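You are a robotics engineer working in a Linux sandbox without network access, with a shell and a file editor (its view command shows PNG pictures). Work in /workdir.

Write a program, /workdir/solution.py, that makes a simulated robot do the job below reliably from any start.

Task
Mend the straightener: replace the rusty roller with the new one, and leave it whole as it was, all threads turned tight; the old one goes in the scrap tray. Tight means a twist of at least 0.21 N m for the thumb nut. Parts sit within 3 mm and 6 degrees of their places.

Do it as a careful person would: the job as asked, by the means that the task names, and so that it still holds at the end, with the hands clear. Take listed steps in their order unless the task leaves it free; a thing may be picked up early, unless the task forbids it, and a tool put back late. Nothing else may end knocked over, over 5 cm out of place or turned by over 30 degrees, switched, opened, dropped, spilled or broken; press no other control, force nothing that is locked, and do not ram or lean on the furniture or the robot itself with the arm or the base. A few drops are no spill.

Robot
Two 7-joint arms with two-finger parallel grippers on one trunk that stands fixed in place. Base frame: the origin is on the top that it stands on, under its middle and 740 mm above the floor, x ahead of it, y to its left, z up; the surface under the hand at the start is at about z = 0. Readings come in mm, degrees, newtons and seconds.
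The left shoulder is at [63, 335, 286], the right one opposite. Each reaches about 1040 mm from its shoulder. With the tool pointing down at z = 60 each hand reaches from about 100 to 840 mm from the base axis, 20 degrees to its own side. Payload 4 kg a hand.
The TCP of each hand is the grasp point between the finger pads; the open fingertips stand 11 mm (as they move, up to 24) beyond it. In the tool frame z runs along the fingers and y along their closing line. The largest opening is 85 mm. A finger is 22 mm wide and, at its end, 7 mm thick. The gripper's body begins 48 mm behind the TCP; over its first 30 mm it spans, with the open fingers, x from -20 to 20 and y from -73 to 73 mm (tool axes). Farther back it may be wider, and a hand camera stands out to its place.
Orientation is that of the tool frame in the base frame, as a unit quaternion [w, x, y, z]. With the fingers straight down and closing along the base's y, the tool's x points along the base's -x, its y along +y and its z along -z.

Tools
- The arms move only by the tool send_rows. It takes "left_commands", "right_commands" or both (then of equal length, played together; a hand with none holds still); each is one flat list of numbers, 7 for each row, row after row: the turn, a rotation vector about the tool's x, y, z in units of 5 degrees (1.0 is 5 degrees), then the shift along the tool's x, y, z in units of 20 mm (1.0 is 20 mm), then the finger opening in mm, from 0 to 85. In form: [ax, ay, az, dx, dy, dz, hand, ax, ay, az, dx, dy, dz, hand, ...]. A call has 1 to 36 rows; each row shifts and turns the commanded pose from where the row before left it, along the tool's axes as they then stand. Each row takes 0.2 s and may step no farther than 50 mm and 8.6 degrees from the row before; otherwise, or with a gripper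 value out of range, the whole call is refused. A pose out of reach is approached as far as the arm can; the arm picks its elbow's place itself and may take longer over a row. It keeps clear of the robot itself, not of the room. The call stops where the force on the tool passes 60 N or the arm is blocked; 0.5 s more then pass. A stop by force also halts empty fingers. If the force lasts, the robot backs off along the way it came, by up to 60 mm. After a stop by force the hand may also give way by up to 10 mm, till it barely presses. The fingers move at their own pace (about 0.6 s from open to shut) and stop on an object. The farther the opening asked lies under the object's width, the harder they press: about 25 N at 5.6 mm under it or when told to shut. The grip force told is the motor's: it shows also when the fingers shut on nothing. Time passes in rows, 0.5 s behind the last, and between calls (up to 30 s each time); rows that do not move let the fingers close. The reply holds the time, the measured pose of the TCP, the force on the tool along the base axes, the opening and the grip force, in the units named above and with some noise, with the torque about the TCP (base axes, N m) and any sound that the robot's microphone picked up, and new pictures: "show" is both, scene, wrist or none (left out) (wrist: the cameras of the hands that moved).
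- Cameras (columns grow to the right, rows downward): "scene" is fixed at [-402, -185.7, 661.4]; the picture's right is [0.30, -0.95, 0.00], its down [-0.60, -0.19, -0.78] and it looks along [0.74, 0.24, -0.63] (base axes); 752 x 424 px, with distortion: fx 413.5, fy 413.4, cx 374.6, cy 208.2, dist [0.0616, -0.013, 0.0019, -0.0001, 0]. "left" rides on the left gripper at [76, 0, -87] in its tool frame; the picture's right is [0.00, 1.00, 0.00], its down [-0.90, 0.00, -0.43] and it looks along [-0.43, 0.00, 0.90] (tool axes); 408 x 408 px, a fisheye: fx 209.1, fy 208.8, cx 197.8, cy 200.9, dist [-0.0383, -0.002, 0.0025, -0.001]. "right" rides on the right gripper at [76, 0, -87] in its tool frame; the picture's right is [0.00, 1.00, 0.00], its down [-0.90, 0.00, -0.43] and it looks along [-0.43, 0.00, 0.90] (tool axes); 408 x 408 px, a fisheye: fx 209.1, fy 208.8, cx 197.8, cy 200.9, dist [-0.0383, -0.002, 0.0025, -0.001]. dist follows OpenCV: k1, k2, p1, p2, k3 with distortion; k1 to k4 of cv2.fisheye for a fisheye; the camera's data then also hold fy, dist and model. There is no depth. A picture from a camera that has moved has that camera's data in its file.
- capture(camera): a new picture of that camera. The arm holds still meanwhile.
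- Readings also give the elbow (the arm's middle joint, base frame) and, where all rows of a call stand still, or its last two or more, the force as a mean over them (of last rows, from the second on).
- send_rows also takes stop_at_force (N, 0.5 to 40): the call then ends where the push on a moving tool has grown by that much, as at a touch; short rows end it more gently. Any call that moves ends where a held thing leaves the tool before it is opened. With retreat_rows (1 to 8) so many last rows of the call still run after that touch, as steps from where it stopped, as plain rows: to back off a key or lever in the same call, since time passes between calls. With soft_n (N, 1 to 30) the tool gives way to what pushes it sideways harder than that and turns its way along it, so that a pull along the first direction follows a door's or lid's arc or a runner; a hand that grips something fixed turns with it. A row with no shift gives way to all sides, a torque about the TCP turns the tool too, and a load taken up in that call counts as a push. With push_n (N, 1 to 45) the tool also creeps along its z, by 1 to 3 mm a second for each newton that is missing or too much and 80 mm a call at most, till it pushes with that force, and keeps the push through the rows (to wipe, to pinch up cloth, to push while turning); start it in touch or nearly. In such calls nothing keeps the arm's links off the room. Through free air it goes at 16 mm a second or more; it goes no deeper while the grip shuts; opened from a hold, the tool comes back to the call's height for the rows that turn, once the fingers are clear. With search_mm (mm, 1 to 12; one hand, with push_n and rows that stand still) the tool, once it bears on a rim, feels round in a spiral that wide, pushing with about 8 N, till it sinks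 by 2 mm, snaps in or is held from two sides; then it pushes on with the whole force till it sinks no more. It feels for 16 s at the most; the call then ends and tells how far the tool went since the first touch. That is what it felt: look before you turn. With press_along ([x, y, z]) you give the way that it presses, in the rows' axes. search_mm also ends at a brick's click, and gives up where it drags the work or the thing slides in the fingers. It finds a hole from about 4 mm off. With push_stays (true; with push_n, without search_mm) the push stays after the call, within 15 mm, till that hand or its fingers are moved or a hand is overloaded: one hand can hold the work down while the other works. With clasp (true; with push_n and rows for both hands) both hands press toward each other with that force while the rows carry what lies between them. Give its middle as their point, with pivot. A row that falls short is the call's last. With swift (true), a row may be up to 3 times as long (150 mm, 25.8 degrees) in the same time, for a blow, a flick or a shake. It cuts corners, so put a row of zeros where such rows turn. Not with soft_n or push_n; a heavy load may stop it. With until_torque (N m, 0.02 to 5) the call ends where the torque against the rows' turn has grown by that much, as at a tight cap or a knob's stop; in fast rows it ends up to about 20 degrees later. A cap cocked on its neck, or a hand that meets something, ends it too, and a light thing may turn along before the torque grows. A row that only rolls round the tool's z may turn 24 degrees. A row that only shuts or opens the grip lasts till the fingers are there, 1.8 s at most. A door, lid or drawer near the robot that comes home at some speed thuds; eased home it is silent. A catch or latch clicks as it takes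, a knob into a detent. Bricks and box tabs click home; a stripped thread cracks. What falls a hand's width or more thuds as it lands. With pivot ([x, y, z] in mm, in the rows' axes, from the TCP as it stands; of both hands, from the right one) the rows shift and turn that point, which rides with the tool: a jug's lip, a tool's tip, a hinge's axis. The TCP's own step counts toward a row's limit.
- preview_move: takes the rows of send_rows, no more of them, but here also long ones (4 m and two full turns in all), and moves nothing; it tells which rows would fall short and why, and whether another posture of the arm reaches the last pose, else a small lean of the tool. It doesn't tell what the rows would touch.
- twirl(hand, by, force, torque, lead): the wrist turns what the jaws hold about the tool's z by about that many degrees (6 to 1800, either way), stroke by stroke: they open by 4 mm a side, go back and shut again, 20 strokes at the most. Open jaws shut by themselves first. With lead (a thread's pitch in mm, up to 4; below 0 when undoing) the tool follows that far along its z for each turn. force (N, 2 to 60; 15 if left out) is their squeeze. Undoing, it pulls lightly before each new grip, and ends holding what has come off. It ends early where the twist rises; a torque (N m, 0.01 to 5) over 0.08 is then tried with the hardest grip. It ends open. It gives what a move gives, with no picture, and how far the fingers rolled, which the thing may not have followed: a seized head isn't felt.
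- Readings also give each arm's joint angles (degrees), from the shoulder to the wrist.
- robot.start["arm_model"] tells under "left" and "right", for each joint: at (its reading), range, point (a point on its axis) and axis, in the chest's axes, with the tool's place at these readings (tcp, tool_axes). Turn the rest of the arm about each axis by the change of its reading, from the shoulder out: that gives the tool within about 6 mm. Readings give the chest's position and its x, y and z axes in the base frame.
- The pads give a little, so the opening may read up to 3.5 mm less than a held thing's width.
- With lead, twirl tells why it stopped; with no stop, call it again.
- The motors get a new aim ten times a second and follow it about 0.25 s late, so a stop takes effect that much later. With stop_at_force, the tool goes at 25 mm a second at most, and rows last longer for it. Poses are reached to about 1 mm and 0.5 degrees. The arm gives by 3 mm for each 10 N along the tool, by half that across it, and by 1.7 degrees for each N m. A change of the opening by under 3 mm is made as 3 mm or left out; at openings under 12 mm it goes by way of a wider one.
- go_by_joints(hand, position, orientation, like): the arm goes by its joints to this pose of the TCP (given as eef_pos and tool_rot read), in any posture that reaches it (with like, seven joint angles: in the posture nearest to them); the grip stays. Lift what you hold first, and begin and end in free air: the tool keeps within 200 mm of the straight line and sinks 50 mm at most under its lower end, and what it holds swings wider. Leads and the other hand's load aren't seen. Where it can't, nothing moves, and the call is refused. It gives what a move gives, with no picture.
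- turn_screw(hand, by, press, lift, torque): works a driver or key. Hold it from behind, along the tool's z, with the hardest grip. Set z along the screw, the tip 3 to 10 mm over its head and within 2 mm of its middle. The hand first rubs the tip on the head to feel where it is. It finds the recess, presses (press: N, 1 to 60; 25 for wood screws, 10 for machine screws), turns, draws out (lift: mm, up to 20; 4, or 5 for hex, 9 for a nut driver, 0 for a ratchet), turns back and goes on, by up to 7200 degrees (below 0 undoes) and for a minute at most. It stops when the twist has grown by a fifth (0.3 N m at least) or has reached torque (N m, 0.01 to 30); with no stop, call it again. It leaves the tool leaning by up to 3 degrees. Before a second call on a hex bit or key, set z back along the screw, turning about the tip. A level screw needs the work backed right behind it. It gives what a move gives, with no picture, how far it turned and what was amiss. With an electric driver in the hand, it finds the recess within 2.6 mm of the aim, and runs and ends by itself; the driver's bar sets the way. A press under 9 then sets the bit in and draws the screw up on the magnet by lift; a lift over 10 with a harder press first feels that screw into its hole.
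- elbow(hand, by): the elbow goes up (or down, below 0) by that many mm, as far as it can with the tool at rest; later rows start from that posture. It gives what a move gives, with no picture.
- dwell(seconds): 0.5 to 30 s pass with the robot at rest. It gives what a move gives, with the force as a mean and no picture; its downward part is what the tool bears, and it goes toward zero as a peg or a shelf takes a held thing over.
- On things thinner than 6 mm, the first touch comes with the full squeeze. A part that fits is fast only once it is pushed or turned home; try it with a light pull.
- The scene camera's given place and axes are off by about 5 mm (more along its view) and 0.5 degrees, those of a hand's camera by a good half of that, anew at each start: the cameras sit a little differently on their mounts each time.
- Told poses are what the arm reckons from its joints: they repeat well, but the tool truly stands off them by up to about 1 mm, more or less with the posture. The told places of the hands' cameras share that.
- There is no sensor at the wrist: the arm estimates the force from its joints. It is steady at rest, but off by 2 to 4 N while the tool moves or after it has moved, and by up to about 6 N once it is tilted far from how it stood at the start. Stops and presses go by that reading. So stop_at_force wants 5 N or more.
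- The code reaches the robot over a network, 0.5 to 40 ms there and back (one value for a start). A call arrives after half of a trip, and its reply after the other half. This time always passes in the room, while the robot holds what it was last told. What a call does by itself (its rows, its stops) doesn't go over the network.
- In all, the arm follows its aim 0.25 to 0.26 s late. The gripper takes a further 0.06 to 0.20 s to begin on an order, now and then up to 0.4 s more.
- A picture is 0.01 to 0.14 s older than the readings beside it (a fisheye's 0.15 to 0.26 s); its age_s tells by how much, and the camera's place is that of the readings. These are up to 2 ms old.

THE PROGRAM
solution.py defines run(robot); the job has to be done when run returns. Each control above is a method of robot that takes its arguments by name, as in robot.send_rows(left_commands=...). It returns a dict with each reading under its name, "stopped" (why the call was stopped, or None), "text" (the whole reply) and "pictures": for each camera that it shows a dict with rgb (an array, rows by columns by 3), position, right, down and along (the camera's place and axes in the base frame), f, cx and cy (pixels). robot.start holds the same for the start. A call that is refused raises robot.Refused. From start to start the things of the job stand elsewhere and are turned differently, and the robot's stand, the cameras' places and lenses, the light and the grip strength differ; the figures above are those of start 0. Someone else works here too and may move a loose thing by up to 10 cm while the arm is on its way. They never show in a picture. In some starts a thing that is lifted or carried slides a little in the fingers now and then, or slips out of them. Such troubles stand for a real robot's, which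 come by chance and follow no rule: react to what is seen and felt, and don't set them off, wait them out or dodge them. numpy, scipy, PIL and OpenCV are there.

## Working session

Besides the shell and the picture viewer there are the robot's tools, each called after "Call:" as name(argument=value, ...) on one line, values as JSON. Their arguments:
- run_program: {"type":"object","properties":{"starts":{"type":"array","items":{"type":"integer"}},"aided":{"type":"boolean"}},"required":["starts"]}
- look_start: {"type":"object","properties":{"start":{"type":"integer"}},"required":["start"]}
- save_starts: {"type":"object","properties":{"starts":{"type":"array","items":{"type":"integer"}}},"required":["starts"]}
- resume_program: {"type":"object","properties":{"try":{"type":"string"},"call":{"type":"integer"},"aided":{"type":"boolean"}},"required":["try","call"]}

Start 0 reads:
t: 0.0
left_eef_pos: [458.5, 32.4, 385.1]
left_tool_rot: [0.0, 0.0, 1.0, 0.0]
left_force: [0.0, 0.0, 0.0]
left_ft_torque: [0.0, 0.0, 0.0]
left_finger_gap: 85.2
left_grasp_force: 0.1
left_joint angles: [29.7, 26.7, -12.9, 58.1, 5.8, 95.8, 139.3]
left_elbow: [226.0, 242.3, 662.0]
right_eef_pos: [384.5, -252.1, 360.6]
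right_tool_rot: [0.0, 0.0, 1.0, 0.0]
right_force: [-0.1, 0.3, 0.3]
right_ft_torque: [-0.05, 0.0, 0.04]
right_finger_gap: 85.2
right_grasp_force: 0.1
right_joint angles: [124.2, -29.9, 75.9, 95.2, 28.9, 92.4, 130.9]
right_elbow: [182.9, -493.0, 654.1]
chest position: [-0.0, 0.1, 285.8]
chest axes: [[1.0, -0.0002, 0.0], [0.0002, 1.0, 0.0], [0.0, 0.0, 1.0]]
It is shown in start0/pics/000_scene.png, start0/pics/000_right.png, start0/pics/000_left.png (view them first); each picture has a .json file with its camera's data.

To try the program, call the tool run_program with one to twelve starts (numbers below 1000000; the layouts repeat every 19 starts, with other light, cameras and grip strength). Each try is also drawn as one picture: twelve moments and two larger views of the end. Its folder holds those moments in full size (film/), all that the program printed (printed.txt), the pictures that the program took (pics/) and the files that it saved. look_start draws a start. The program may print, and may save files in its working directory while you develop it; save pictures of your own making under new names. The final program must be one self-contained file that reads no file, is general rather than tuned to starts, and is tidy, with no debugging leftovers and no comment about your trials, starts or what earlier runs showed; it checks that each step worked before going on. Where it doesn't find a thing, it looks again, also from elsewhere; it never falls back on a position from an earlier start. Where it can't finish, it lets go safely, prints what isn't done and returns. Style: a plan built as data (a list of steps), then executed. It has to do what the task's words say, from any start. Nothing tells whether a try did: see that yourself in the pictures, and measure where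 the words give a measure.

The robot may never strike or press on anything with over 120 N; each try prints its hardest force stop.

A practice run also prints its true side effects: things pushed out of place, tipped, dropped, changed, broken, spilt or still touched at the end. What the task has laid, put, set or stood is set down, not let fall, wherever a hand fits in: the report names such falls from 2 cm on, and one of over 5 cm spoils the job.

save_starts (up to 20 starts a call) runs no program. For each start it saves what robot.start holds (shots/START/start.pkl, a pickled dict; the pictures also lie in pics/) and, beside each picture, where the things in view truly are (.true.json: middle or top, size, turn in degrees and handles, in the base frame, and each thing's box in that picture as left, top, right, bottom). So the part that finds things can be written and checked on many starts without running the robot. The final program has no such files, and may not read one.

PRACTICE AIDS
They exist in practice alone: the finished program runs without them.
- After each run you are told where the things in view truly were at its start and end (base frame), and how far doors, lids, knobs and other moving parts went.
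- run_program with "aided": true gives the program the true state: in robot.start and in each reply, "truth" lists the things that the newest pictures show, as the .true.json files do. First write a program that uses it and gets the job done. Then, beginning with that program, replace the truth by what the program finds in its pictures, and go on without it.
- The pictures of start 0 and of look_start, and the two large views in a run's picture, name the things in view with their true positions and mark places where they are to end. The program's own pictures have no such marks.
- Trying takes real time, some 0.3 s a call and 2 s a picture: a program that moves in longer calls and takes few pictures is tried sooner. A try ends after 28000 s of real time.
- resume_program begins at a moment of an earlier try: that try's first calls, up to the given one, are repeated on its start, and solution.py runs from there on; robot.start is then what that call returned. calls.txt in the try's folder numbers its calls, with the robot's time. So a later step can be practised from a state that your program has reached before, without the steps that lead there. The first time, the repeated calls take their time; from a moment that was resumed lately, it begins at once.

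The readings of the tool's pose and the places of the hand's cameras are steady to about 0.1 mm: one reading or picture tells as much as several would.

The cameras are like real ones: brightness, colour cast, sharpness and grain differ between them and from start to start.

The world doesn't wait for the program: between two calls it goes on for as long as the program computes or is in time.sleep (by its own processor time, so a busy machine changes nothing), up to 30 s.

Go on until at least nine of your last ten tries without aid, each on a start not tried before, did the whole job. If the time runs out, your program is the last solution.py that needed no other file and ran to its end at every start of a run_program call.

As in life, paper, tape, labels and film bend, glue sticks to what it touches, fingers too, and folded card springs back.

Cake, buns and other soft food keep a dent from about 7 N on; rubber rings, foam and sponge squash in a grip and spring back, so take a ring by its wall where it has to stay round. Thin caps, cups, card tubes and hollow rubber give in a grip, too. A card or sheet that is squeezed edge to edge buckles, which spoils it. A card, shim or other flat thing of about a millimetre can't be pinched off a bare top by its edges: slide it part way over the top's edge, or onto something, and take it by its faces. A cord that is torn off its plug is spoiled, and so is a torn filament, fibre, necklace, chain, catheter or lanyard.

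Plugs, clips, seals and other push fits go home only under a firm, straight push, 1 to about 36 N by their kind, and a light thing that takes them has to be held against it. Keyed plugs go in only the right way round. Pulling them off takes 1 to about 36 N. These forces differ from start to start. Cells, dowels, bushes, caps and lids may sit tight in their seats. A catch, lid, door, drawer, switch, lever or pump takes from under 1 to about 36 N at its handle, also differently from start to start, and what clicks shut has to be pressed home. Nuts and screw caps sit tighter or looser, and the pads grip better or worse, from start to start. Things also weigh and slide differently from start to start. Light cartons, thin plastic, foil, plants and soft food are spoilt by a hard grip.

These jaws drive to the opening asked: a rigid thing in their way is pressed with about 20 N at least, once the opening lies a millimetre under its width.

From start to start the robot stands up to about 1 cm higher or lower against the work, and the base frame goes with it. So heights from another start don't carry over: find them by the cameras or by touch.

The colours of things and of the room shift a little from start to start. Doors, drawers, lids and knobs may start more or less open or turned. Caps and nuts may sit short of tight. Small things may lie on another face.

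```bash
cd /workdir; ls -laR . | head -50; cat start0/pics/*.json; nproc; free -g; python3 -c "import cv2, numpy, scipy; print(cv2.__version__, numpy.__version__, scipy.__version__)"
```

```text
.:
total 16
drwxr-xr-x  4 agent agent 4096 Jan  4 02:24 .
drwxr-xr-x 22 root  root  4096 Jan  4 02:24 ..
drwxr-xr-x  2 agent agent 4096 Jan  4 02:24 pics
drwxr-xr-x  3 agent agent 4096 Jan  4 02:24 start0

./pics:
total 8
drwxr-xr-x 2 agent agent 4096 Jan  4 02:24 .
drwxr-xr-x 4 agent agent 4096 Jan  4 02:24 ..

./start0:
total 12
drwxr-xr-x 3 agent agent 4096 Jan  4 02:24 .
drwxr-xr-x 4 agent agent 4096 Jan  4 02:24 ..
drwxr-xr-x 2 agent agent 4096 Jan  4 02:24 pics

./start0/pics:
total 952
drwxr-xr-x 2 agent agent   4096 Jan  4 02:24 .
drwxr-xr-x 3 agent agent   4096 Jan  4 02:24 ..
-rw-r--r-- 1 agent agent    261 Jan  1  1970 000_left.json
-rw-r--r-- 1 agent agent 243198 Jan  1  1970 000_left.png
-rw-r--r-- 1 agent agent    269 Jan  1  1970 000_right.json
-rw-r--r-- 1 agent agent 259926 Jan  1  1970 000_right.png
-rw-r--r-- 1 agent agent    274 Jan  1  1970 000_scene.json
-rw-r--r-- 1 agent agent 445650 Jan  1  1970 000_scene.png
{"position": [381.7, 32.6, 472.3], "right": [0.0013, 1.0, 0.0005], "down": [0.9029, -0.0014, 0.43], "along": [0.43, -0.0, -0.9029], "f": 209.1, "cx": 197.8, "cy": 200.9, "fy": 208.8, "dist": [-0.0383, -0.002, 0.0025, -0.001], "model": "fisheye", "age_s": 0.216}{"position": [307.1, -252.0, 446.9], "right": [0.0003, 1.0, 0.0008], "down": [0.9028, -0.0007, 0.4302], "along": [0.4302, 0.0006, -0.9028], "f": 209.1, "cx": 197.8, "cy": 200.9, "fy": 208.8, "dist": [-0.0383, -0.002, 0.0025, -0.001], "model": "fisheye", "age_s": 0.176}{"position": [-402.0, -185.7, 661.4], "right": [0.3047, -0.9524, 0.0], "down": [-0.5992, -0.1917, -0.7773], "along": [0.7404, 0.2369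, -0.6291], "f": 413.5, "cx": 374.6, "cy": 208.2, "fy": 413.4, "dist": [0.0616, -0.013, 0.0019, -0.0001, 0], "model": "radial", "age_s": 0.08}2
               total        used        free      shared  buff/cache   available
Mem:               3           0           3           0           0           3
Swap:              0           0           0
4.12.0 2.3.5 1.16.1
```

View /workdir/start0/pics/000_scene.png

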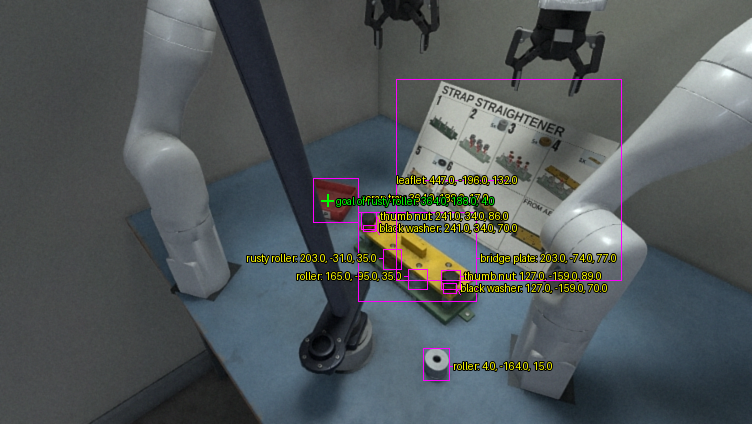

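View /workdir/start0/pics/000_right.png

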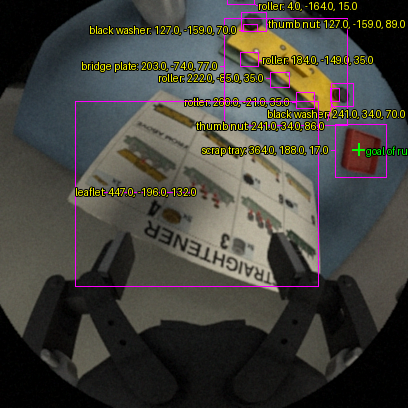

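View /workdir/start0/pics/000_left.png

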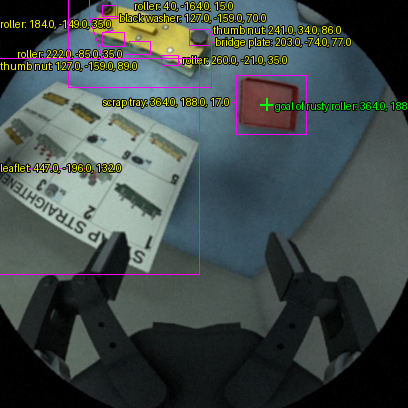

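Call:
save_starts(starts=[0,1,2,3,4,5,6,7,8,9,10,11,12,13,14,15,16,17,18])

```text
shots/0: start.pkl, pics/000_scene.true.json, pics/000_right.true.json, pics/000_left.true.json
shots/1: start.pkl, pics/000_scene.true.json, pics/000_right.true.json, pics/000_left.true.json
shots/2: start.pkl, pics/000_scene.true.json, pics/000_right.true.json, pics/000_left.true.json
shots/3: start.pkl, pics/000_scene.true.json, pics/000_right.true.json, pics/000_left.true.json
shots/4: start.pkl, pics/000_scene.true.json, pics/000_right.true.json, pics/000_left.true.json
shots/5: start.pkl, pics/000_scene.true.json, pics/000_right.true.json, pics/000_left.true.json
shots/6: start.pkl, pics/000_scene.true.json, pics/000_right.true.json, pics/000_left.true.json
shots/7: start.pkl, pics/000_scene.true.json, pics/000_right.true.json, pics/000_left.true.json
shots/8: start.pkl, pics/000_scene.true.json, pics/000_right.true.json, pics/000_left.true.json
shots/9: start.pkl, pics/000_scene.true.json, pics/000_right.true.json, pics/000_left.true.json
shots/10: start.pkl, pics/000_scene.true.json, pics/000_right.true.json, pics/000_left.true.json
shots/11: start.pkl, pics/000_scene.true.json, pics/000_right.true.json, pics/000_left.true.json
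shots/12: start.pkl, pics/000_scene.true.json, pics/000_right.true.json, pics/000_left.true.json
shots/13: start.pkl, pics/000_scene.true.json, pics/000_right.true.json, pics/000_left.true.json
shots/14: start.pkl, pics/000_scene.true.json, pics/000_right.true.json, pics/000_left.true.json
shots/15: start.pkl, pics/000_scene.true.json, pics/000_right.true.json, pics/000_left.true.json
shots/16: start.pkl, pics/000_scene.true.json, pics/000_right.true.json, pics/000_left.true.json
shots/17: start.pkl, pics/000_scene.true.json, pics/000_right.true.json, pics/000_left.true.json
shots/18: start.pkl, pics/000_scene.true.json, pics/000_right.true.json, pics/000_left.true.json
```

```bash
cd /workdir; ls -R shots/0; cat shots/0/pics/*scene.true.json; python3 -c "
import pickle
d=pickle.load(open('shots/0/start.pkl','rb'))
for k,v in d.items():
    if k=='pictures':
        for c,p in v.items(): print(c,{a:(b if a!='rgb' else b.shape) for a,b in p.items()})
    else: print(k,v)
"
```

```text
shots/0:
pics
start.pkl

shots/0/pics:
000_left.json
000_left.png
000_left.true.json
000_right.json
000_right.png
000_right.true.json
000_scene.json
000_scene.png
000_scene.true.json
{"time_s": 0.0, "things": [{"name": "roller", "centre": [260.0, -21.0, 35.0], "size": [40.0, 40.0, 30.0], "yaw": -120.0, "tilt": 0, "foot_top_z": [20.0, 50.0]}, {"name": "roller", "centre": [222.0, -85.0, 35.0], "size": [40.0, 40.0, 30.0], "yaw": -120.0, "tilt": 0, "foot_top_z": [20.0, 50.0]}, {"name": "roller", "centre": [184.0, -149.0, 35.0], "size": [40.0, 40.0, 30.0], "yaw": -120.0, "tilt": 0, "foot_top_z": [20.0, 50.0]}, {"name": "roller", "centre": [4.0, -164.0, 15.0], "size": [40.0, 40.0, 30.0], "yaw": -61.0, "tilt": 0, "foot_top_z": [0.0, 30.0], "box": [423, 348, 449, 380]}, {"name": "roller", "centre":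 [165.0, -95.0, 35.0], "size": [40.0, 40.0, 30.0], "yaw": -120.0, "tilt": 0, "foot_top_z": [20.0, 50.0], "box": [408, 269, 427, 289]}, {"name": "bridge plate", "centre": [203.0, -74.0, 77.0], "size": [256.0, 76.0, 34.0], "yaw": -120.0, "tilt": 0, "foot_top_z": [60.0, 94.0], "box": [358, 212, 476, 301]}, {"name": "black washer", "centre": [241.0, 34.0, 70.0], "size": [24.0, 24.0, 5.0], "yaw": -120.0, "tilt": 0, "foot_top_z": [68.0, 73.0], "box": [363, 225, 375, 231]}, {"name": "black washer", "centre": [127.0, -159.0, 70.0], "size": [24.0, 24.0, 5.0], "yaw": -120.0, "tilt": 0, "foot_top_z": [68.0, 73.0], "box": [443, 283, 456, 293]}, {"name": "thumb nut", "centre": [241.0, 34.0, 86.0], "size": [33.0, 33.0, 28.0], "yaw": -120.0, "tilt": 0, "foot_top_z": [72.0, 100.0], "box": [361, 212, 376, 229]}, {"name": "thumb nut", "centre": [127.0, -159.0, 89.0], "size": [33.0, 33.0, 28.0], "yaw": -151.0, "tilt": 0, "foot_top_z": [75.0, 102.0], "box": [441, 270, 460, 289]}, {"name": "rusty roller", "centre": [203.0, -31.0, 35.0], "size": [40.0, 40.0, 30.0], "yaw": -120.0, "tilt": 0, "foot_top_z": [20.0, 50.0], "box": [383, 249, 401, 269]}, {"name": "scrap", "top": [364.0, 188.0, 4.0], "size": [124.0, 104.0], "yaw": -92.0}, {"name": "leaflet", "centre": [447.0, -196.0, 132.0], "size": [420.0, 193.0, 265.0], "yaw": -119.0, "tilt": 0, "foot_top_z": [0.0, 265.0], "box": [396, 79, 621, 280]}, {"name": "scrap tray", "centre": [364.0, 188.0, 17.0], "size": [130.0, 110.0, 35.0], "yaw": -92.0, "tilt": 0, "foot_top_z": [0.0, 35.0], "box": [313, 178, 358, 222]}]}stopped None
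text t: 0.0
left_eef_pos: [458.5, 32.4, 385.1]
left_tool_rot: [0.0, 0.0, 1.0, 0.0]
left_force: [0.0, 0.0, 0.0]
left_ft_torque: [0.0, 0.0, 0.0]
left_finger_gap: 85.2
left_grasp_force: 0.1
left_joint angles: [29.7, 26.7, -12.9, 58.1, 5.8, 95.8, 139.3]
left_elbow: [226.0, 242.3, 662.0]
right_eef_pos: [384.5, -252.1, 360.6]
right_tool_rot: [0.0, 0.0, 1.0, 0.0]
right_force: [-0.1, 0.3, 0.3]
right_ft_torque: [-0.05, 0.0, 0.04]
right_finger_gap: 85.2
right_grasp_force: 0.1
right_joint angles: [124.2, -29.9, 75.9, 95.2, 28.9, 92.4, 130.9]
right_elbow: [182.9, -493.0, 654.1]
chest position: [-0.0, 0.1, 285.8]
chest axes: [[1.0, -0.0002, 0.0], [0.0002, 1.0, 0.0], [0.0, 0.0, 1.0]]
t 0.0
left_eef_pos [458.5, 32.4, 385.1]
left_tool_rot [0.0, 0.0, 1.0, 0.0]
left_force [0.0, 0.0, 0.0]
left_ft_torque [0.0, 0.0, 0.0]
left_finger_gap 85.2
left_grasp_force 0.1
left_joint angles [29.7, 26.7, -12.9, 58.1, 5.8, 95.8, 139.3]
left_elbow [226.0, 242.3, 662.0]
right_eef_pos [384.5, -252.1, 360.6]
right_tool_rot [0.0, 0.0, 1.0, 0.0]
right_force [-0.1, 0.3, 0.3]
right_ft_torque [-0.05, 0.0, 0.04]
right_finger_gap 85.2
right_grasp_force 0.1
right_joint angles [124.2, -29.9, 75.9, 95.2, 28.9, 92.4, 130.9]
right_elbow [182.9, -493.0, 654.1]
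chest position [-0.0, 0.1, 285.8]
chest axes [[1.0, -0.0002, 0.0], [0.0002, 1.0, 0.0], [0.0, 0.0, 1.0]]
scene {'position': array([-402. , -185.7,  661.4]), 'right': array([ 0.3047, -0.9524,  0.    ]), 'down': array([-0.5992, -0.1917, -0.7773]), 'along': array([ 0.7404,  0.2369, -0.6291]), 'f': 413.5, 'cx': 374.6, 'cy': 208.2, 'fy': 413.4, 'dist': array([ 0.0616, -0.013 ,  0.0019, -0.0001,  0.    ]), 'model': 'radial', 'age_s': 0.08, 'rgb': (424, 752, 3)}
right {'position': array([ 307.1, -252. ,  446.9]), 'right': array([3.e-04, 1.e+00, 8.e-04]), 'down': array([ 9.028e-01, -7.000e-04,  4.302e-01]), 'along': array([ 4.302e-01,  6.000e-04, -9.028e-01]), 'f': 209.1, 'cx': 197.8, 'cy': 200.9, 'fy': 208.8, 'dist': array([-0.0383, -0.002 ,  0.0025, -0.001 ]), 'model': 'fisheye', 'age_s': 0.176, 'rgb': (408, 408, 3)}
left {'position': array([381.7,  32.6, 472.3]), 'right': array([1.3e-03, 1.0e+00, 5.0e-04]), 'down': array([ 0.9029, -0.0014,  0.43  ]), 'along': array([ 0.43  , -0.    , -0.9029]), 'f': 209.1, 'cx': 197.8, 'cy': 200.9, 'fy': 208.8, 'dist': array([-0.0383, -0.002 ,  0.0025, -0.001 ]), 'model': 'fisheye', 'age_s': 0.216, 'rgb': (408, 408, 3)}
arm_model {'left': {'at': [29.71, 26.74, -12.95, 58.06, 5.78, 95.76, 139.29], 'range': [[-175.0, 175.0], [-126.0, 126.0], [-175.0, 175.0], [2.0, 145.0], [-175.0, 175.0], [-117.0, 117.0], [-175.0, 175.0]], 'point': [[60.0, 330.0, -128.3], [62.7, 334.7, 0.0], [148.0, 293.3, 187.9], [226.0, 241.6, 376.5], [379.0, 101.5, 398.0], [458.8, 32.6, 408.6], [458.6, 32.4, 241.2]], 'axis': [[0.0, 0.0, -1.0], [0.4956, 0.8685, 0.0], [0.3907, -0.223, 0.8931], [0.6569, 0.7473, -0.1008], [0.754, -0.6492, 0.1003], [0.6526, 0.7577, -0.0007], [-0.0004, -0.0005, -1.0]], 'slides': [False, False, False, False, False, False, False], 'tcp': [458.5, 32.3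, 99.1], 'tool_axes': [[-1.0, 0.0005, 0.0004], [0.0005, 1.0, -0.0005], [-0.0004, -0.0005, -1.0]]}, 'right': {'at': [124.21, -29.87, 75.86, 95.23, 28.89, 92.43, 130.94], 'range': [[-175.0, 175.0], [-126.0, 126.0], [-175.0, 175.0], [2.0, 145.0], [-175.0, 175.0], [-117.0, 117.0], [-175.0, 175.0]], 'point': [[60.0, -330.0, -128.3], [64.4, -327.0, 0.0], [128.6, -410.1, 182.5], [183.2, -493.1, 368.0], [315.3, -332.2, 379.8], [384.5, -252.2, 384.3], [384.3, -252.1, 216.8]], 'axis': [[0.0, 0.0, 1.0], [-0.827, -0.5622, 0.0], [-0.28, 0.4119, -0.8671], [-0.6748, 0.5581, 0.483], [-0.6545, -0.7549, -0.0421], [-0.7556, 0.655, 0.0003], [0.0005, 0.0001, 1.0]], 'slides': [False, False, False, False, False, False, False], 'tcp': [384.3, -252.1, 74.8], 'tool_axes': [[-1.0, -0.0003, 0.0005], [-0.0003, 1.0, -0.0001], [-0.0005, -0.0001, -1.0]]}}
```

```bash
cd /workdir; mkdir -p dev; cat > dev/truth.py <<'E'
import json,pickle,glob
def things(s):
    out=[]
    for f in sorted(glob.glob(f'/workdir/shots/{s}/pics/*.true.json')):
        for t in json.load(open(f))['things']:
            t={k:v for k,v in t.items() if k!='box'}
            if t not in out: out.append(t)
    return out
def start(s): return pickle.load(open(f'/workdir/shots/{s}/start.pkl','rb'))
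if __name__=='__main__':
    for s in range(19):
        d=start(s)
        print('==',s,d['left_eef_pos'],d['right_eef_pos'],d['pictures']['scene']['position'],d['chest position'])
        for t in sorted(things(s),key=lambda t:t['name']):
            if t['name'] in('scrap','black washer'):continue
            print('  ',t['name'],[int(x) for x in t.get('centre',t.get('top'))],[int(x) for x in t['size']],int(t['yaw']),t.get('tilt'),t.get('foot_top_z'))
E
python3 dev/truth.py | head -80
python3 -c "
from PIL import Image
for k in range(0,19,6):
    im=Image.new('RGB',(752*2,424*3))
    for i,s in enumerate(range(k,min(k+6,19))):
        im.paste(Image.open(f'shots/{s}/pics/000_scene.png'),(752*(i%2),424*(i//2)))
    im.save(f'dev/m{k}.png')
"
```

```text
== 0 [458.5, 32.4, 385.1] [384.5, -252.1, 360.6] [-402.  -185.7  661.4] [-0.0, 0.1, 285.8]
   bridge plate [203, -74, 77] [256, 76, 34] -120 0 [60.0, 94.0]
   leaflet [447, -196, 132] [420, 193, 265] -119 0 [0.0, 265.0]
   roller [260, -21, 35] [40, 40, 30] -120 0 [20.0, 50.0]
   roller [222, -85, 35] [40, 40, 30] -120 0 [20.0, 50.0]
   roller [184, -149, 35] [40, 40, 30] -120 0 [20.0, 50.0]
   roller [4, -164, 15] [40, 40, 30] -61 0 [0.0, 30.0]
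   roller [165, -95, 35] [40, 40, 30] -120 0 [20.0, 50.0]
   rusty roller [203, -31, 35] [40, 40, 30] -120 0 [20.0, 50.0]
   scrap tray [364, 188, 17] [130, 110, 35] -92 0 [0.0, 35.0]
   thumb nut [241, 34, 86] [33, 33, 28] -120 0 [72.0, 100.0]
   thumb nut [127, -159, 89] [33, 33, 28] -151 0 [75.0, 102.0]
== 1 [490.4, 440.6, 337.4] [376.2, -2.9, 328.4] [-631.1  404.8  413.9] [0.1, 0.1, 285.9]
   bridge plate [455, 132, 69] [256, 76, 34] -165 0 [52.0, 86.0]
   leaflet [452, -134, 124] [420, 193, 265] -175 0 [-8.0, 257.0]
   roller [532, 129, 27] [40, 40, 30] -165 0 [12.0, 42.0]
   roller [460, 111, 27] [40, 40, 30] -165 0 [12.0, 42.0]
   roller [389, 92, 27] [40, 40, 30] -165 0 [12.0, 42.0]
   roller [240, 251, 7] [40, 40, 30] -154 0 [-8.0, 22.0]
   roller [413, 144, 27] [40, 40, 30] -165 0 [12.0, 42.0]
   rusty roller [485, 163, 27] [40, 40, 30] -165 0 [12.0, 42.0]
   thumb nut [558, 182, 78] [33, 33, 28] -165 0 [64.0, 92.0]
   thumb nut [341, 125, 79] [33, 33, 28] 47 0 [65.0, 93.0]
== 2 [455.9, 62.0, 376.6] [476.8, -409.3, 346.7] [ 101.3 -720.4  728.8] [0.3, 0.1, 285.9]
   bridge plate [314, -118, 71] [256, 76, 34] -87 0 [54.0, 88.0]
   leaflet [615, -184, 127] [420, 193, 265] -77 0 [-5.0, 260.0]
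   roller [332, -43, 30] [40, 40, 30] -87 0 [15.0, 45.0]
   roller [336, -117, 30] [40, 40, 30] -87 0 [15.0, 45.0]
   roller [339, -191, 30] [40, 40, 30] -87 0 [15.0, 45.0]
   roller [355, -301, 10] [40, 40, 30] 136 0 [-5.0, 25.0]
   roller [293, -156, 30] [40, 40, 30] -87 0 [15.0, 45.0]
   rusty roller [290, -82, 30] [40, 40, 30] -87 0 [15.0, 45.0]
   scrap tray [311, 226, 12] [130, 110, 35] -85 0 [-5.0, 30.0]
   thumb nut [286, -7, 81] [33, 33, 28] -87 0 [67.0, 95.0]
   thumb nut [297, -231, 83] [33, 33, 28] 127 0 [69.0, 97.0]
== 3 [458.4, -36.7, 375.4] [424.2, -454.0, 295.3] [ -79.3 -109.2 1007.8] [0.1, -0.1, 285.8]
   bridge plate [217, -182, 74] [256, 76, 34] -98 1 [56.0, 91.0]
   leaflet [519, -313, 130] [420, 193, 265] -103 0 [-3.0, 262.0]
   roller [249, -112, 32] [40, 40, 30] -98 0 [17.0, 47.0]
   roller [238, -185, 32] [40, 40, 30] -98 0 [17.0, 47.0]
   roller [228, -259, 32] [40, 40, 30] -98 0 [17.0, 47.0]
   roller [116, -260, 12] [40, 40, 30] -12 0 [-3.0, 27.0]
   roller [190, -216, 32] [40, 40, 30] -98 0 [17.0, 47.0]
   rusty roller [200, -142, 32] [40, 40, 30] -98 0 [17.0, 47.0]
   thumb nut [211, -68, 85] [33, 33, 28] 6 0 [71.0, 99.0]
   thumb nut [179, -290, 84] [33, 33, 28] 39 0 [70.0, 98.0]
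== 4 [412.2, 422.1, 331.9] [456.6, -54.8, 275.6] [-129.9 -395.3  704.6] [0.1, 0.0, 285.7]
   bridge plate [234, 66, 67] [256, 76, 34] -103 0 [50.0, 84.0]
   leaflet [496, -35, 123] [420, 193, 265] -93 0 [-10.0, 256.0]
   roller [272, 133, 25] [40, 40, 30] -103 0 [10.0, 40.0]
   roller [256, 61, 25] [40, 40, 30] -103 0 [10.0, 40.0]
   roller [239, -11, 25] [40, 40, 30] -103 0 [10.0, 40.0]
   roller [98, -1, 5] [40, 40, 30] 74 0 [-10.0, 20.0]
   roller [204, 35, 25] [40, 40, 30] -103 0 [10.0, 40.0]
   rusty roller [221, 107, 25] [40, 40, 30] -103 0 [10.0, 40.0]
   scrap tray [367, 325, 8] [130, 110, 35] -89 0 [-10.0, 25.0]
   thumb nut [238, 180, 77] [33, 33, 28] 60 0 [64.0, 91.0]
   thumb nut [187, -38, 77] [33, 33, 28] -103 0 [63.0, 91.0]
== 5 [400.5, 226.0, 323.0] [444.4, -117.4, 307.2] [-147.9  344.4  671.8] [0.1, -0.2, 285.8]
   bridge plate [484, 78, 67] [256, 76, 34] -170 0 [50.0, 84.0]
   leaflet [485, -214, 123] [420, 193, 265] -166 0 [-10.0, 256.0]
   roller [561, 70, 25] [40, 40, 30] -170 0 [10.0, 40.0]
   roller [488, 57, 25] [40, 40, 30] -170 0 [10.0, 40.0]
   roller [415, 43, 25] [40, 40, 30] -170 0 [10.0, 40.0]
   roller [249, -97, 5] [40, 40, 30] 172 0 [-10.0, 20.0]
   roller [443, 93, 25] [40, 40, 30] -170 0 [10.0, 40.0]
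   rusty roller [516, 107, 25] [40, 40, 30] -170 0 [10.0, 40.0]
   thumb nut [590, 120, 78] [33, 33, 28] -163 0 [64.0, 92.0]
   thumb nut [370, 80, 77] [33, 33, 28] -170 0 [63.0, 90.0]
== 6 [397.4, 231.2, 375.2] [435.6, -146.4, 333.2] [-770.1 -606.4  387.6] [-0.0, 0.0, 285.8]
   bridge plate [206, 13, 67] [256, 76, 34] -104 0 [50.0, 84.0]
   bronze collar [194, 55, 45] [26, 26, 9] -104 0 [41.0, 50.0]
   bronze collar [176, -17, 45] [26, 26, 9] -104 0 [41.0, 50.0]
   leaflet [536, -33, 123] [420, 193, 265] -108 0 [-9.0, 256.0]
   roller [246, 80, 26] [40, 40, 30] -104 0 [11.0, 41.0]
   roller [228, 8, 26] [40, 40, 30] -104 0 [11.0, 41.0]
   roller [209, -64, 26] [40, 40, 30] -104 0 [11.0, 41.0]
   roller [127, -218, 6] [40, 40, 30] 180 0 [-9.0, 21.0]
   roller [176, -17, 26] [40, 40, 30] -104 0 [11.0, 41.0]
   rusty roller [194, 55, 26] [40, 40, 30] -104 0 [11.0, 41.0]
```

View /workdir/dev/m0.png

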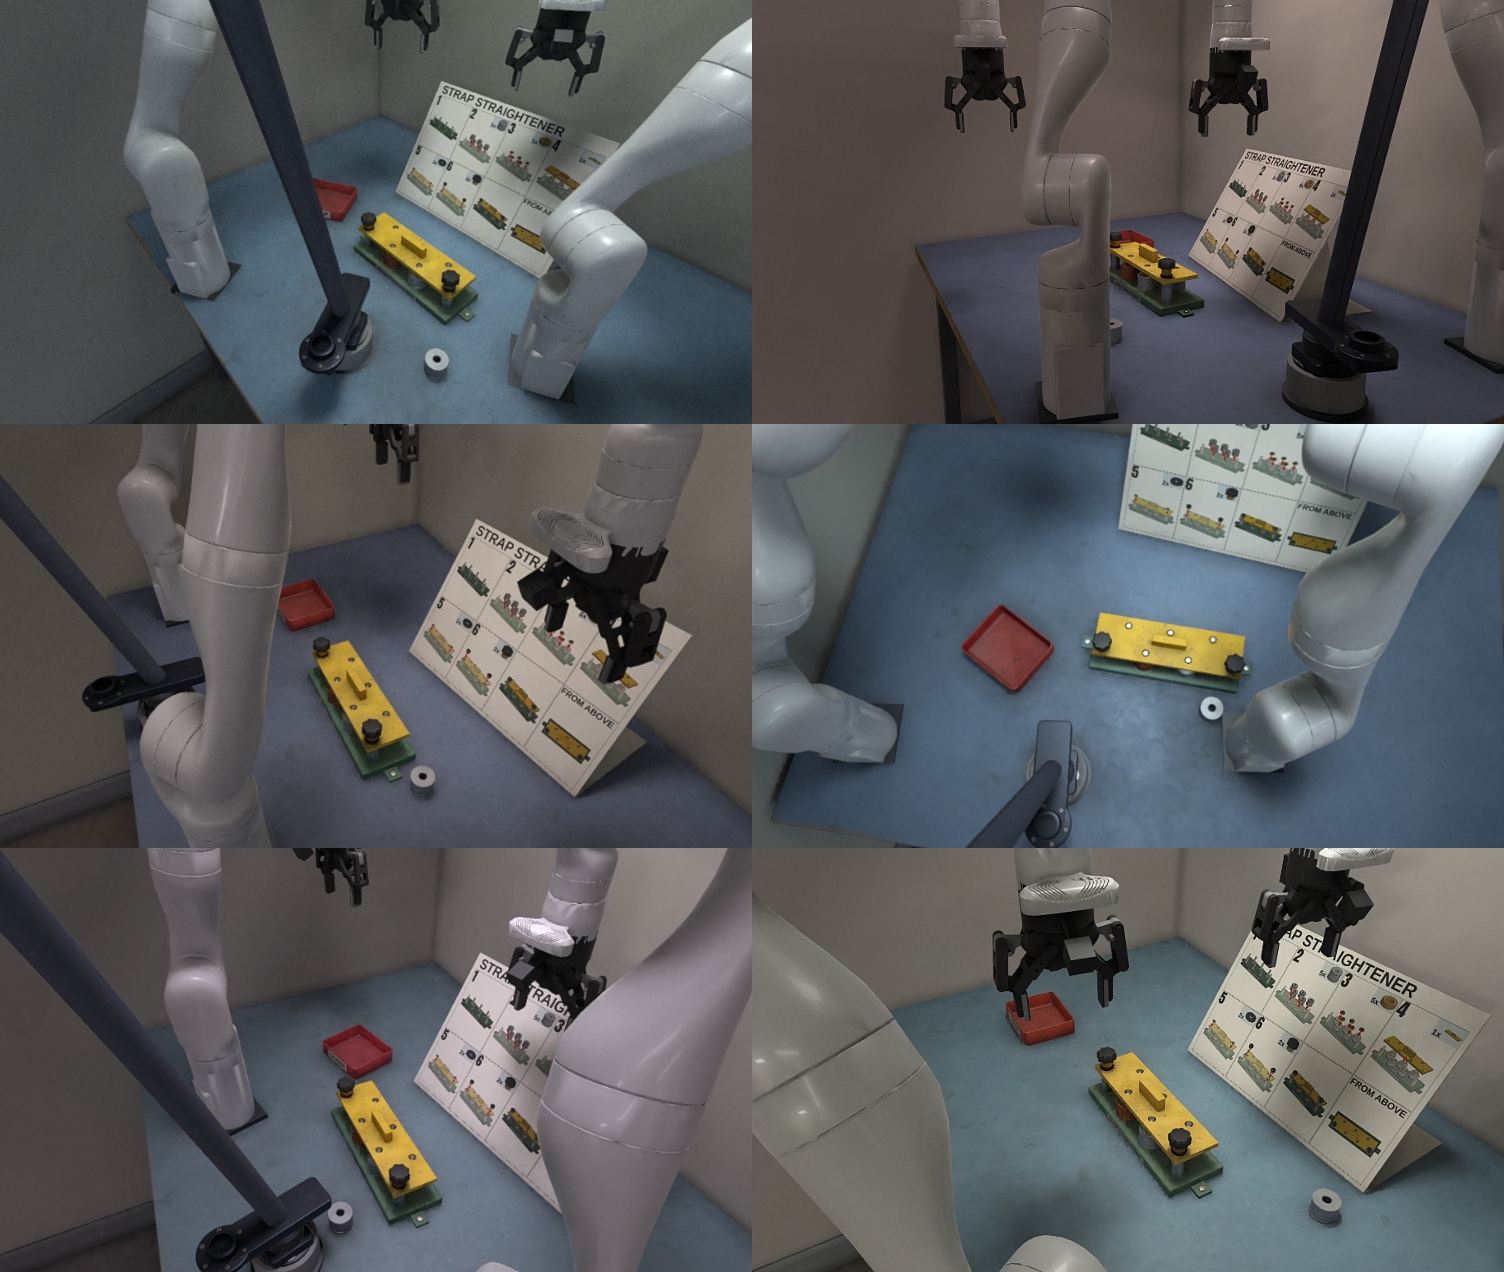

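View /workdir/dev/m6.png

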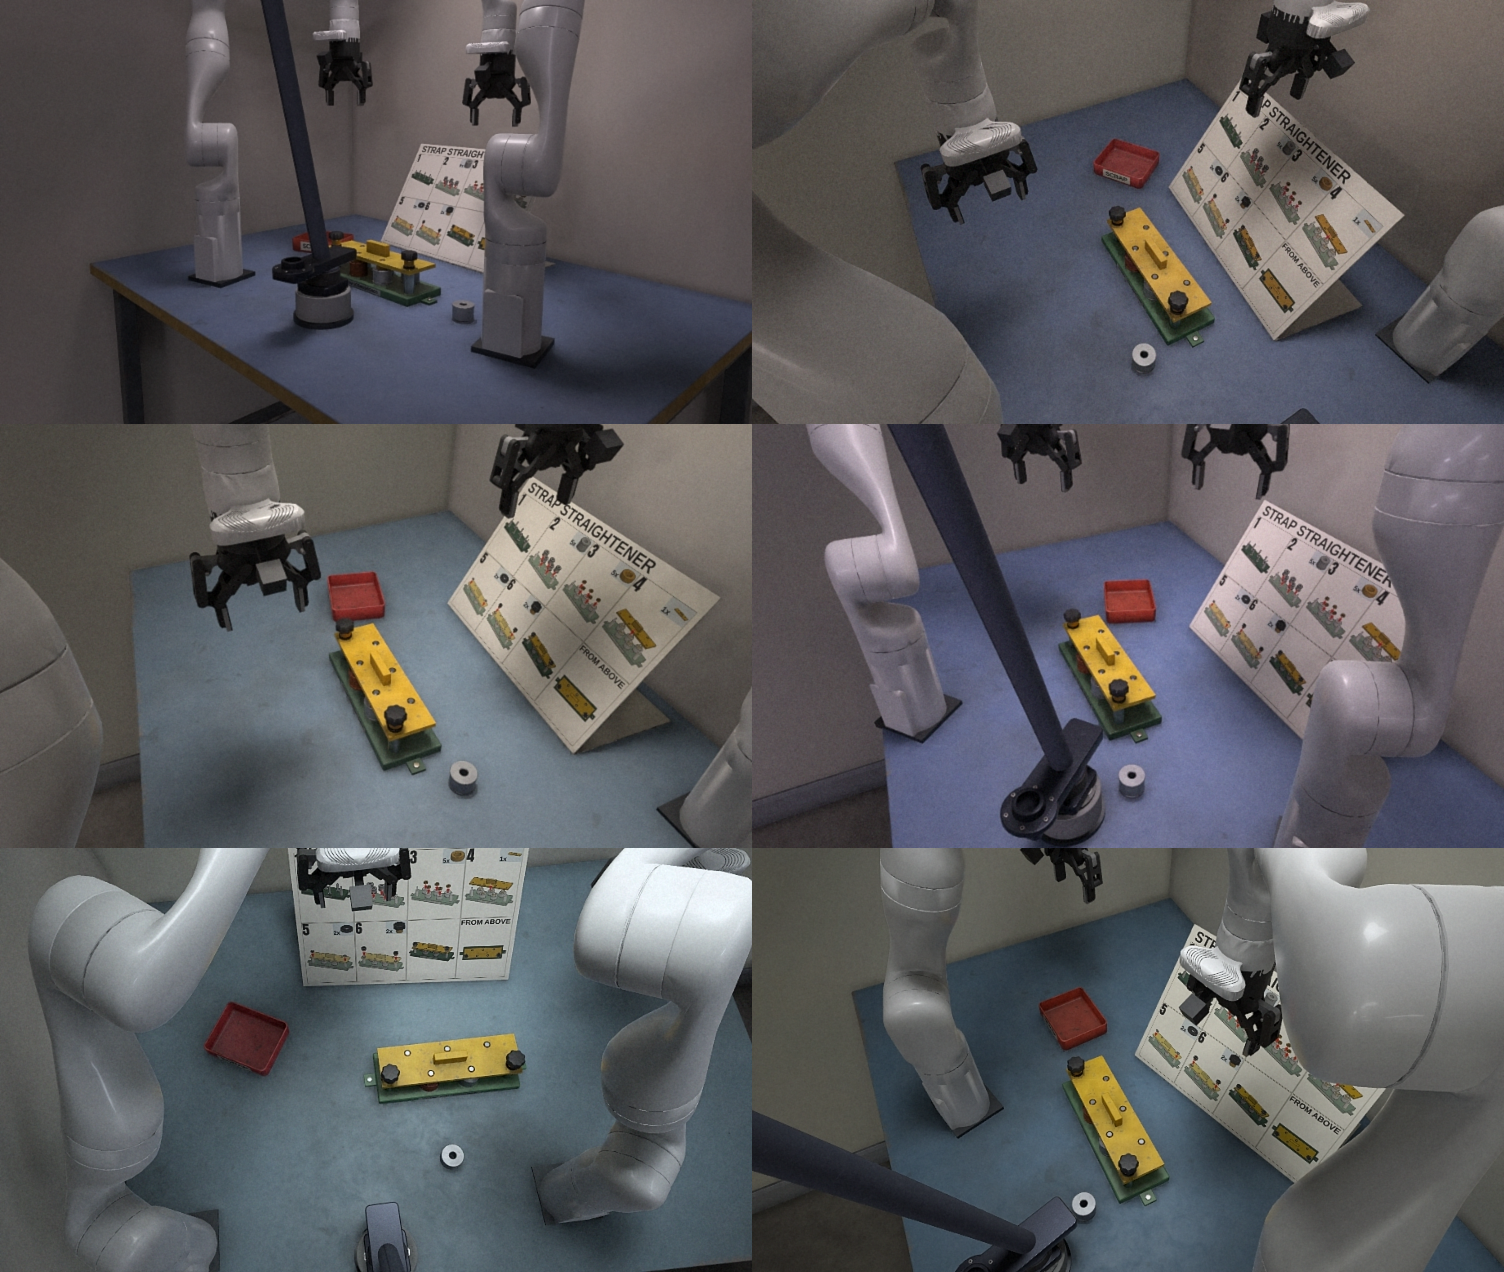

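View /workdir/dev/m12.png

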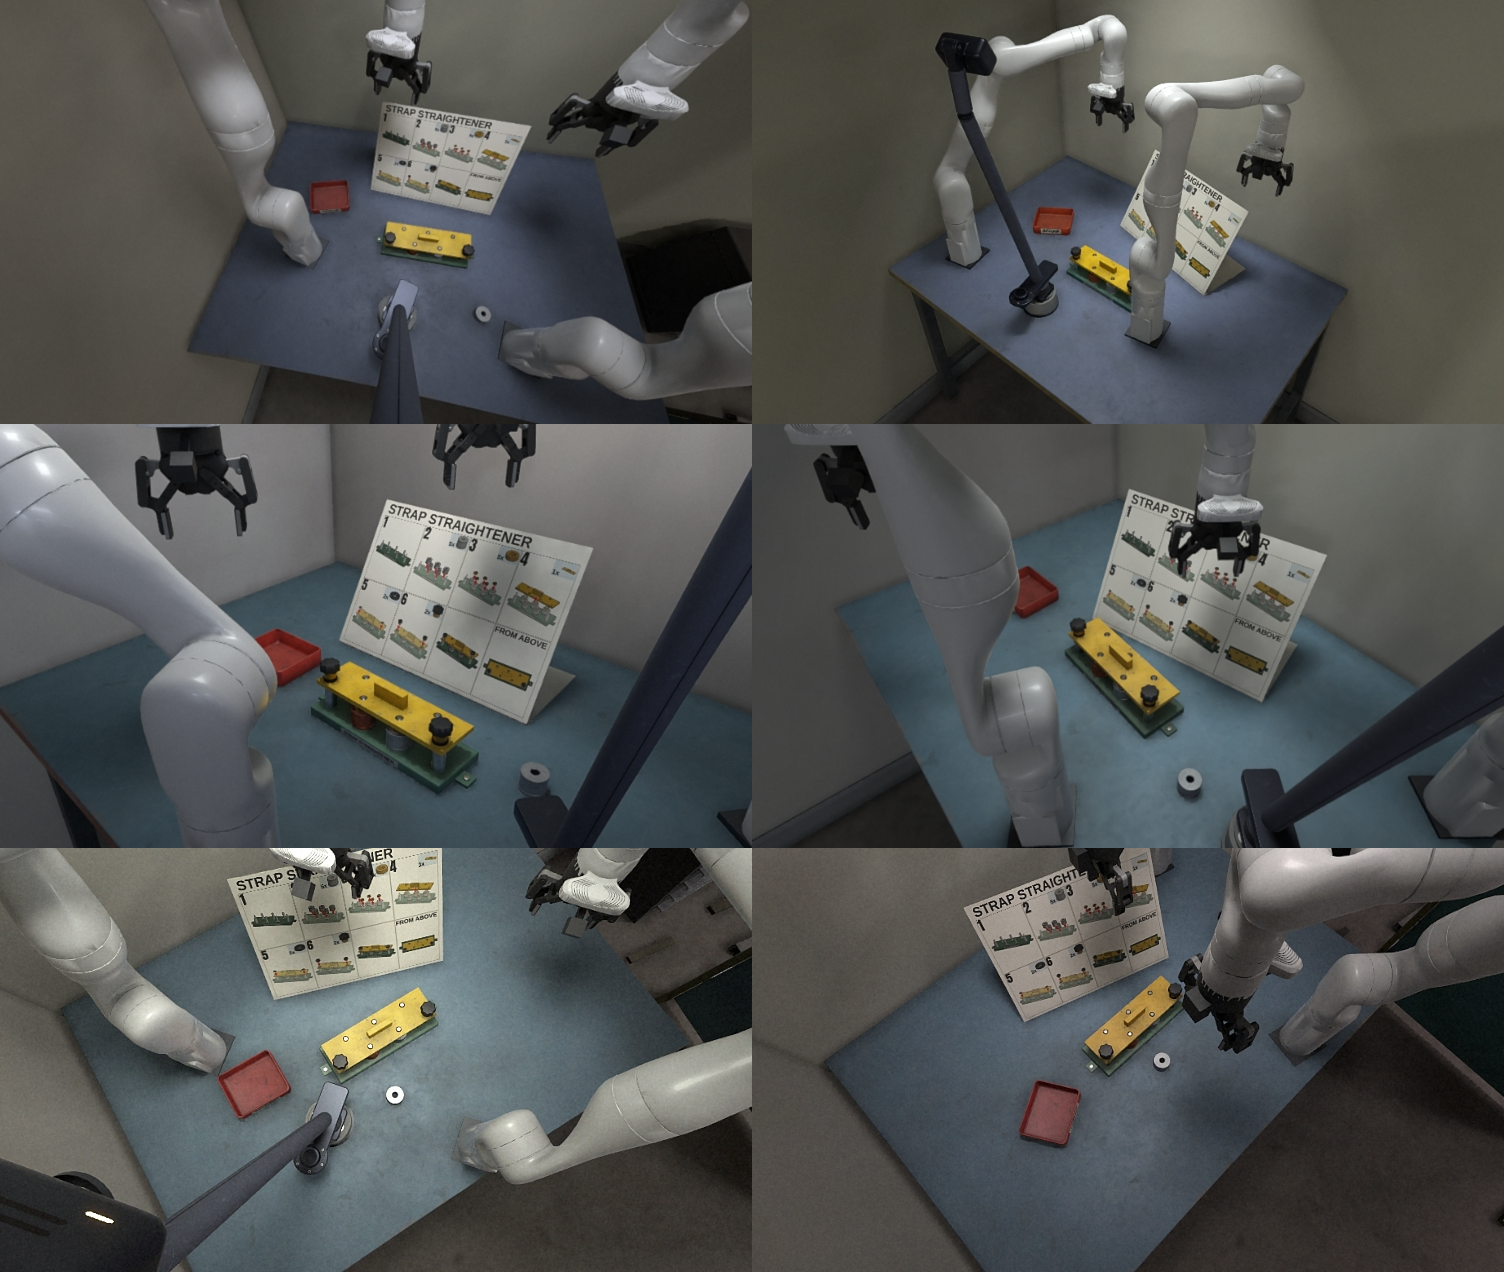

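```bash
cd /workdir; cat > dev/t2.py <<'E'
from truth import *
import numpy as np
for s in range(19):
    T=things(s); d=start(s)
    p=[t for t in T if t['name']=='bridge plate'][0]
    c=np.array(p['centre']); a=np.radians(p['yaw'])
    R=np.array([[np.cos(a),np.sin(a)],[-np.sin(a),np.cos(a)]])
    z0=p['foot_top_z'][0]-60
    loc=lambda t: np.round(R@(np.array(t['centre'][:2])-c[:2])).astype(int).tolist()
    new=[t for t in T if t['name']=='roller' and t['centre'][2]<z0+25]
    g=lambda n:[t for t in T if t['name']==n]
    print(s,'plate',c[:2],p['yaw'],'z0',z0,'rusty',[loc(t) for t in g('rusty roller')],'new',[(t['centre'][:2],t['tilt']) for t in new],'tray',[t['centre'][:2] for t in g('scrap tray')],'leaf',[(t['centre'][:2],loc(t)) for t in g('leaflet')],'nutz',[t['foot_top_z'][0]-z0 for t in g('thumb nut')])
    if s in(6,):
        for t in T:
            if 'centre' in t: print('    ',t['name'],loc(t),np.array(t['foot_top_z'])-z0,t['size'])
print(set(t['name'] for s in range(19) for t in things(s)))
E
cd dev; python3 t2.py
```

```text
0 plate [203. -74.] -120.0 z0 0.0 rusty [[-37, -21]] new [([4.0, -164.0], 0)] tray [[364.0, 188.0]] leaf [([447.0, -196.0], [-16, 272])] nutz [72.0, 75.0]
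1 plate [455. 132.] -165.0 z0 -8.0 rusty [[-37, -22]] new [([240.0, 251.0], 0)] tray [] leaf [([452.0, -134.0], [72, 256])] nutz [72.0, 73.0]
2 plate [ 314. -118.] -87.0 z0 -6.0 rusty [[-37, -22]] new [([355.0, -301.0], 0)] tray [[311.0, 226.0]] leaf [([615.0, -184.0], [82, 297])] nutz [73.0, 75.0]
3 plate [ 217. -182.] -98.0 z0 -4.0 rusty [[-37, -22]] new [([116.0, -260.0], 0)] tray [] leaf [([519.0, -313.0], [88, 317])] nutz [75.0, 74.0]
4 plate [234.  66.] -103.0 z0 -10.0 rusty [[-37, -22]] new [([98.0, -1.0], 0)] tray [[367.0, 325.0]] leaf [([496.0, -35.0], [39, 278])] nutz [74.0, 73.0]
5 plate [484.  78.] -170.0 z0 -10.0 rusty [[-37, -23]] new [([249.0, -97.0], 0)] tray [] leaf [([485.0, -214.0], [50, 288])] nutz [74.0, 73.0]
6 plate [206.  13.] -104.0 z0 -10.0 rusty [[-38, -22]] new [([127.0, -218.0], 0)] tray [[377.0, 292.0]] leaf [([536.0, -33.0], [-35, 331])] nutz [73.0, 74.0]
     roller [-75, 23] [21. 51.] [40.0, 40.0, 30.0]
     roller [0, 23] [21. 51.] [40.0, 40.0, 30.0]
     roller [74, 22] [21. 51.] [40.0, 40.0, 30.0]
     roller [243, -21] [ 1. 31.] [40.0, 40.0, 30.0]
     bronze collar [-38, -22] [51. 60.] [26.0, 26.0, 9.0]
     roller [36, -22] [21. 51.] [40.0, 40.0, 30.0]
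     bronze collar [36, -22] [51. 60.] [26.0, 26.0, 9.0]
     bridge plate [0, 0] [60. 94.] [256.0, 76.0, 34.0]
     black washer [-112, -21] [68. 73.] [24.0, 24.0, 5.0]
     black washer [112, -23] [68. 73.] [24.0, 24.0, 5.0]
     thumb nut [-112, -21] [ 73. 101.] [33.0, 33.0, 28.0]
     thumb nut [112, -23] [ 74. 101.] [33.0, 33.0, 28.0]
     rusty roller [-38, -22] [21. 51.] [40.0, 40.0, 30.0]
     leaflet [-35, 331] [  1. 266.] [420.0, 193.0, 265.0]
     scrap tray [-312, 98] [ 1. 36.] [130.0, 110.0, 35.0]
7 plate [415. -16.] 176.0 z0 -5.0 rusty [[-38, -22]] new [([282.0, 95.0], 0)] tray [] leaf [([387.0, -250.0], [12, 235])] nutz [75.0, 76.0]
8 plate [459. -13.] 177.0 z0 -6.0 rusty [[-37, -23]] new [([260.0, -54.0], 0)] tray [] leaf [([437.0, -347.0], [4, 335])] nutz [73.0, 74.0]
9 plate [269.  69.] -131.0 z0 -9.0 rusty [[-38, -22]] new [([75.0, -69.0], 0)] tray [[523.0, 135.0]] leaf [([443.0, -240.0], [119, 334])] nutz [74.0, 74.0]
10 plate [ 315. -159.] -91.0 z0 -4.0 rusty [[-37, -23]] new [([148.0, -140.0], 0)] tray [[426.0, 212.0]] leaf [([611.0, -122.0], [-42, 295])] nutz [73.0, 75.0]
11 plate [245. 104.] -105.0 z0 -8.0 rusty [[-36, -22]] new [([111.0, 18.0], 0)] tray [[353.0, 371.0]] leaf [([506.0, 9.0], [24, 277])] nutz [73.0, 75.0]
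12 plate [224.  -6.] -75.0 z0 -6.0 rusty [[-38, -21]] new [([99.0, -215.0], 0)] tray [[255.0, 354.0]] leaf [([481.0, 52.0], [10, 263])] nutz [73.0, 73.0]
13 plate [ 166. -144.] -101.0 z0 -7.0 rusty [[-38, -22]] new [([246.0, -214.0], 0)] tray [[328.0, 166.0]] leaf [([434.0, -276.0], [78, 288])] nutz [74.0, 73.0]
14 plate [337. 117.] -142.0 z0 -10.0 rusty [[-37, -22]] new [([197.0, -63.0], 0)] tray [[580.0, 290.0]] leaf [([550.0, -42.0], [-70, 256])] nutz [75.0, 73.0]
15 plate [335. 201.] -143.0 z0 -6.0 rusty [[-38, -22]] new [([103.0, 92.0], 0)] tray [] leaf [([476.0, 38.0], [-15, 215])] nutz [73.0, 75.0]
16 plate [225. -39.] -39.0 z0 -3.0 rusty [[-37, -22]] new [([104.0, -119.0], 0)] tray [] leaf [([424.0, 106.0], [63, 238])] nutz [74.0, 72.0]
17 plate [393.  89.] -168.0 z0 -1.0 rusty [[-37, -22]] new [([387.0, 204.0], 0)] tray [] leaf [([402.0, -151.0], [41, 237])] nutz [72.0, 74.0]
18 plate [ 293. -133.] -89.0 z0 -4.0 rusty [[-37, -21]] new [([227.0, -353.0], 0)] tray [[442.0, 201.0]] leaf [([591.0, -204.0], [76, 297])] nutz [73.0, 75.0]
{'rusty roller', 'leaflet', 'scrap tray', 'black washer', 'bronze collar', 'scrap', 'bridge plate', 'roller', 'thumb nut'}
```

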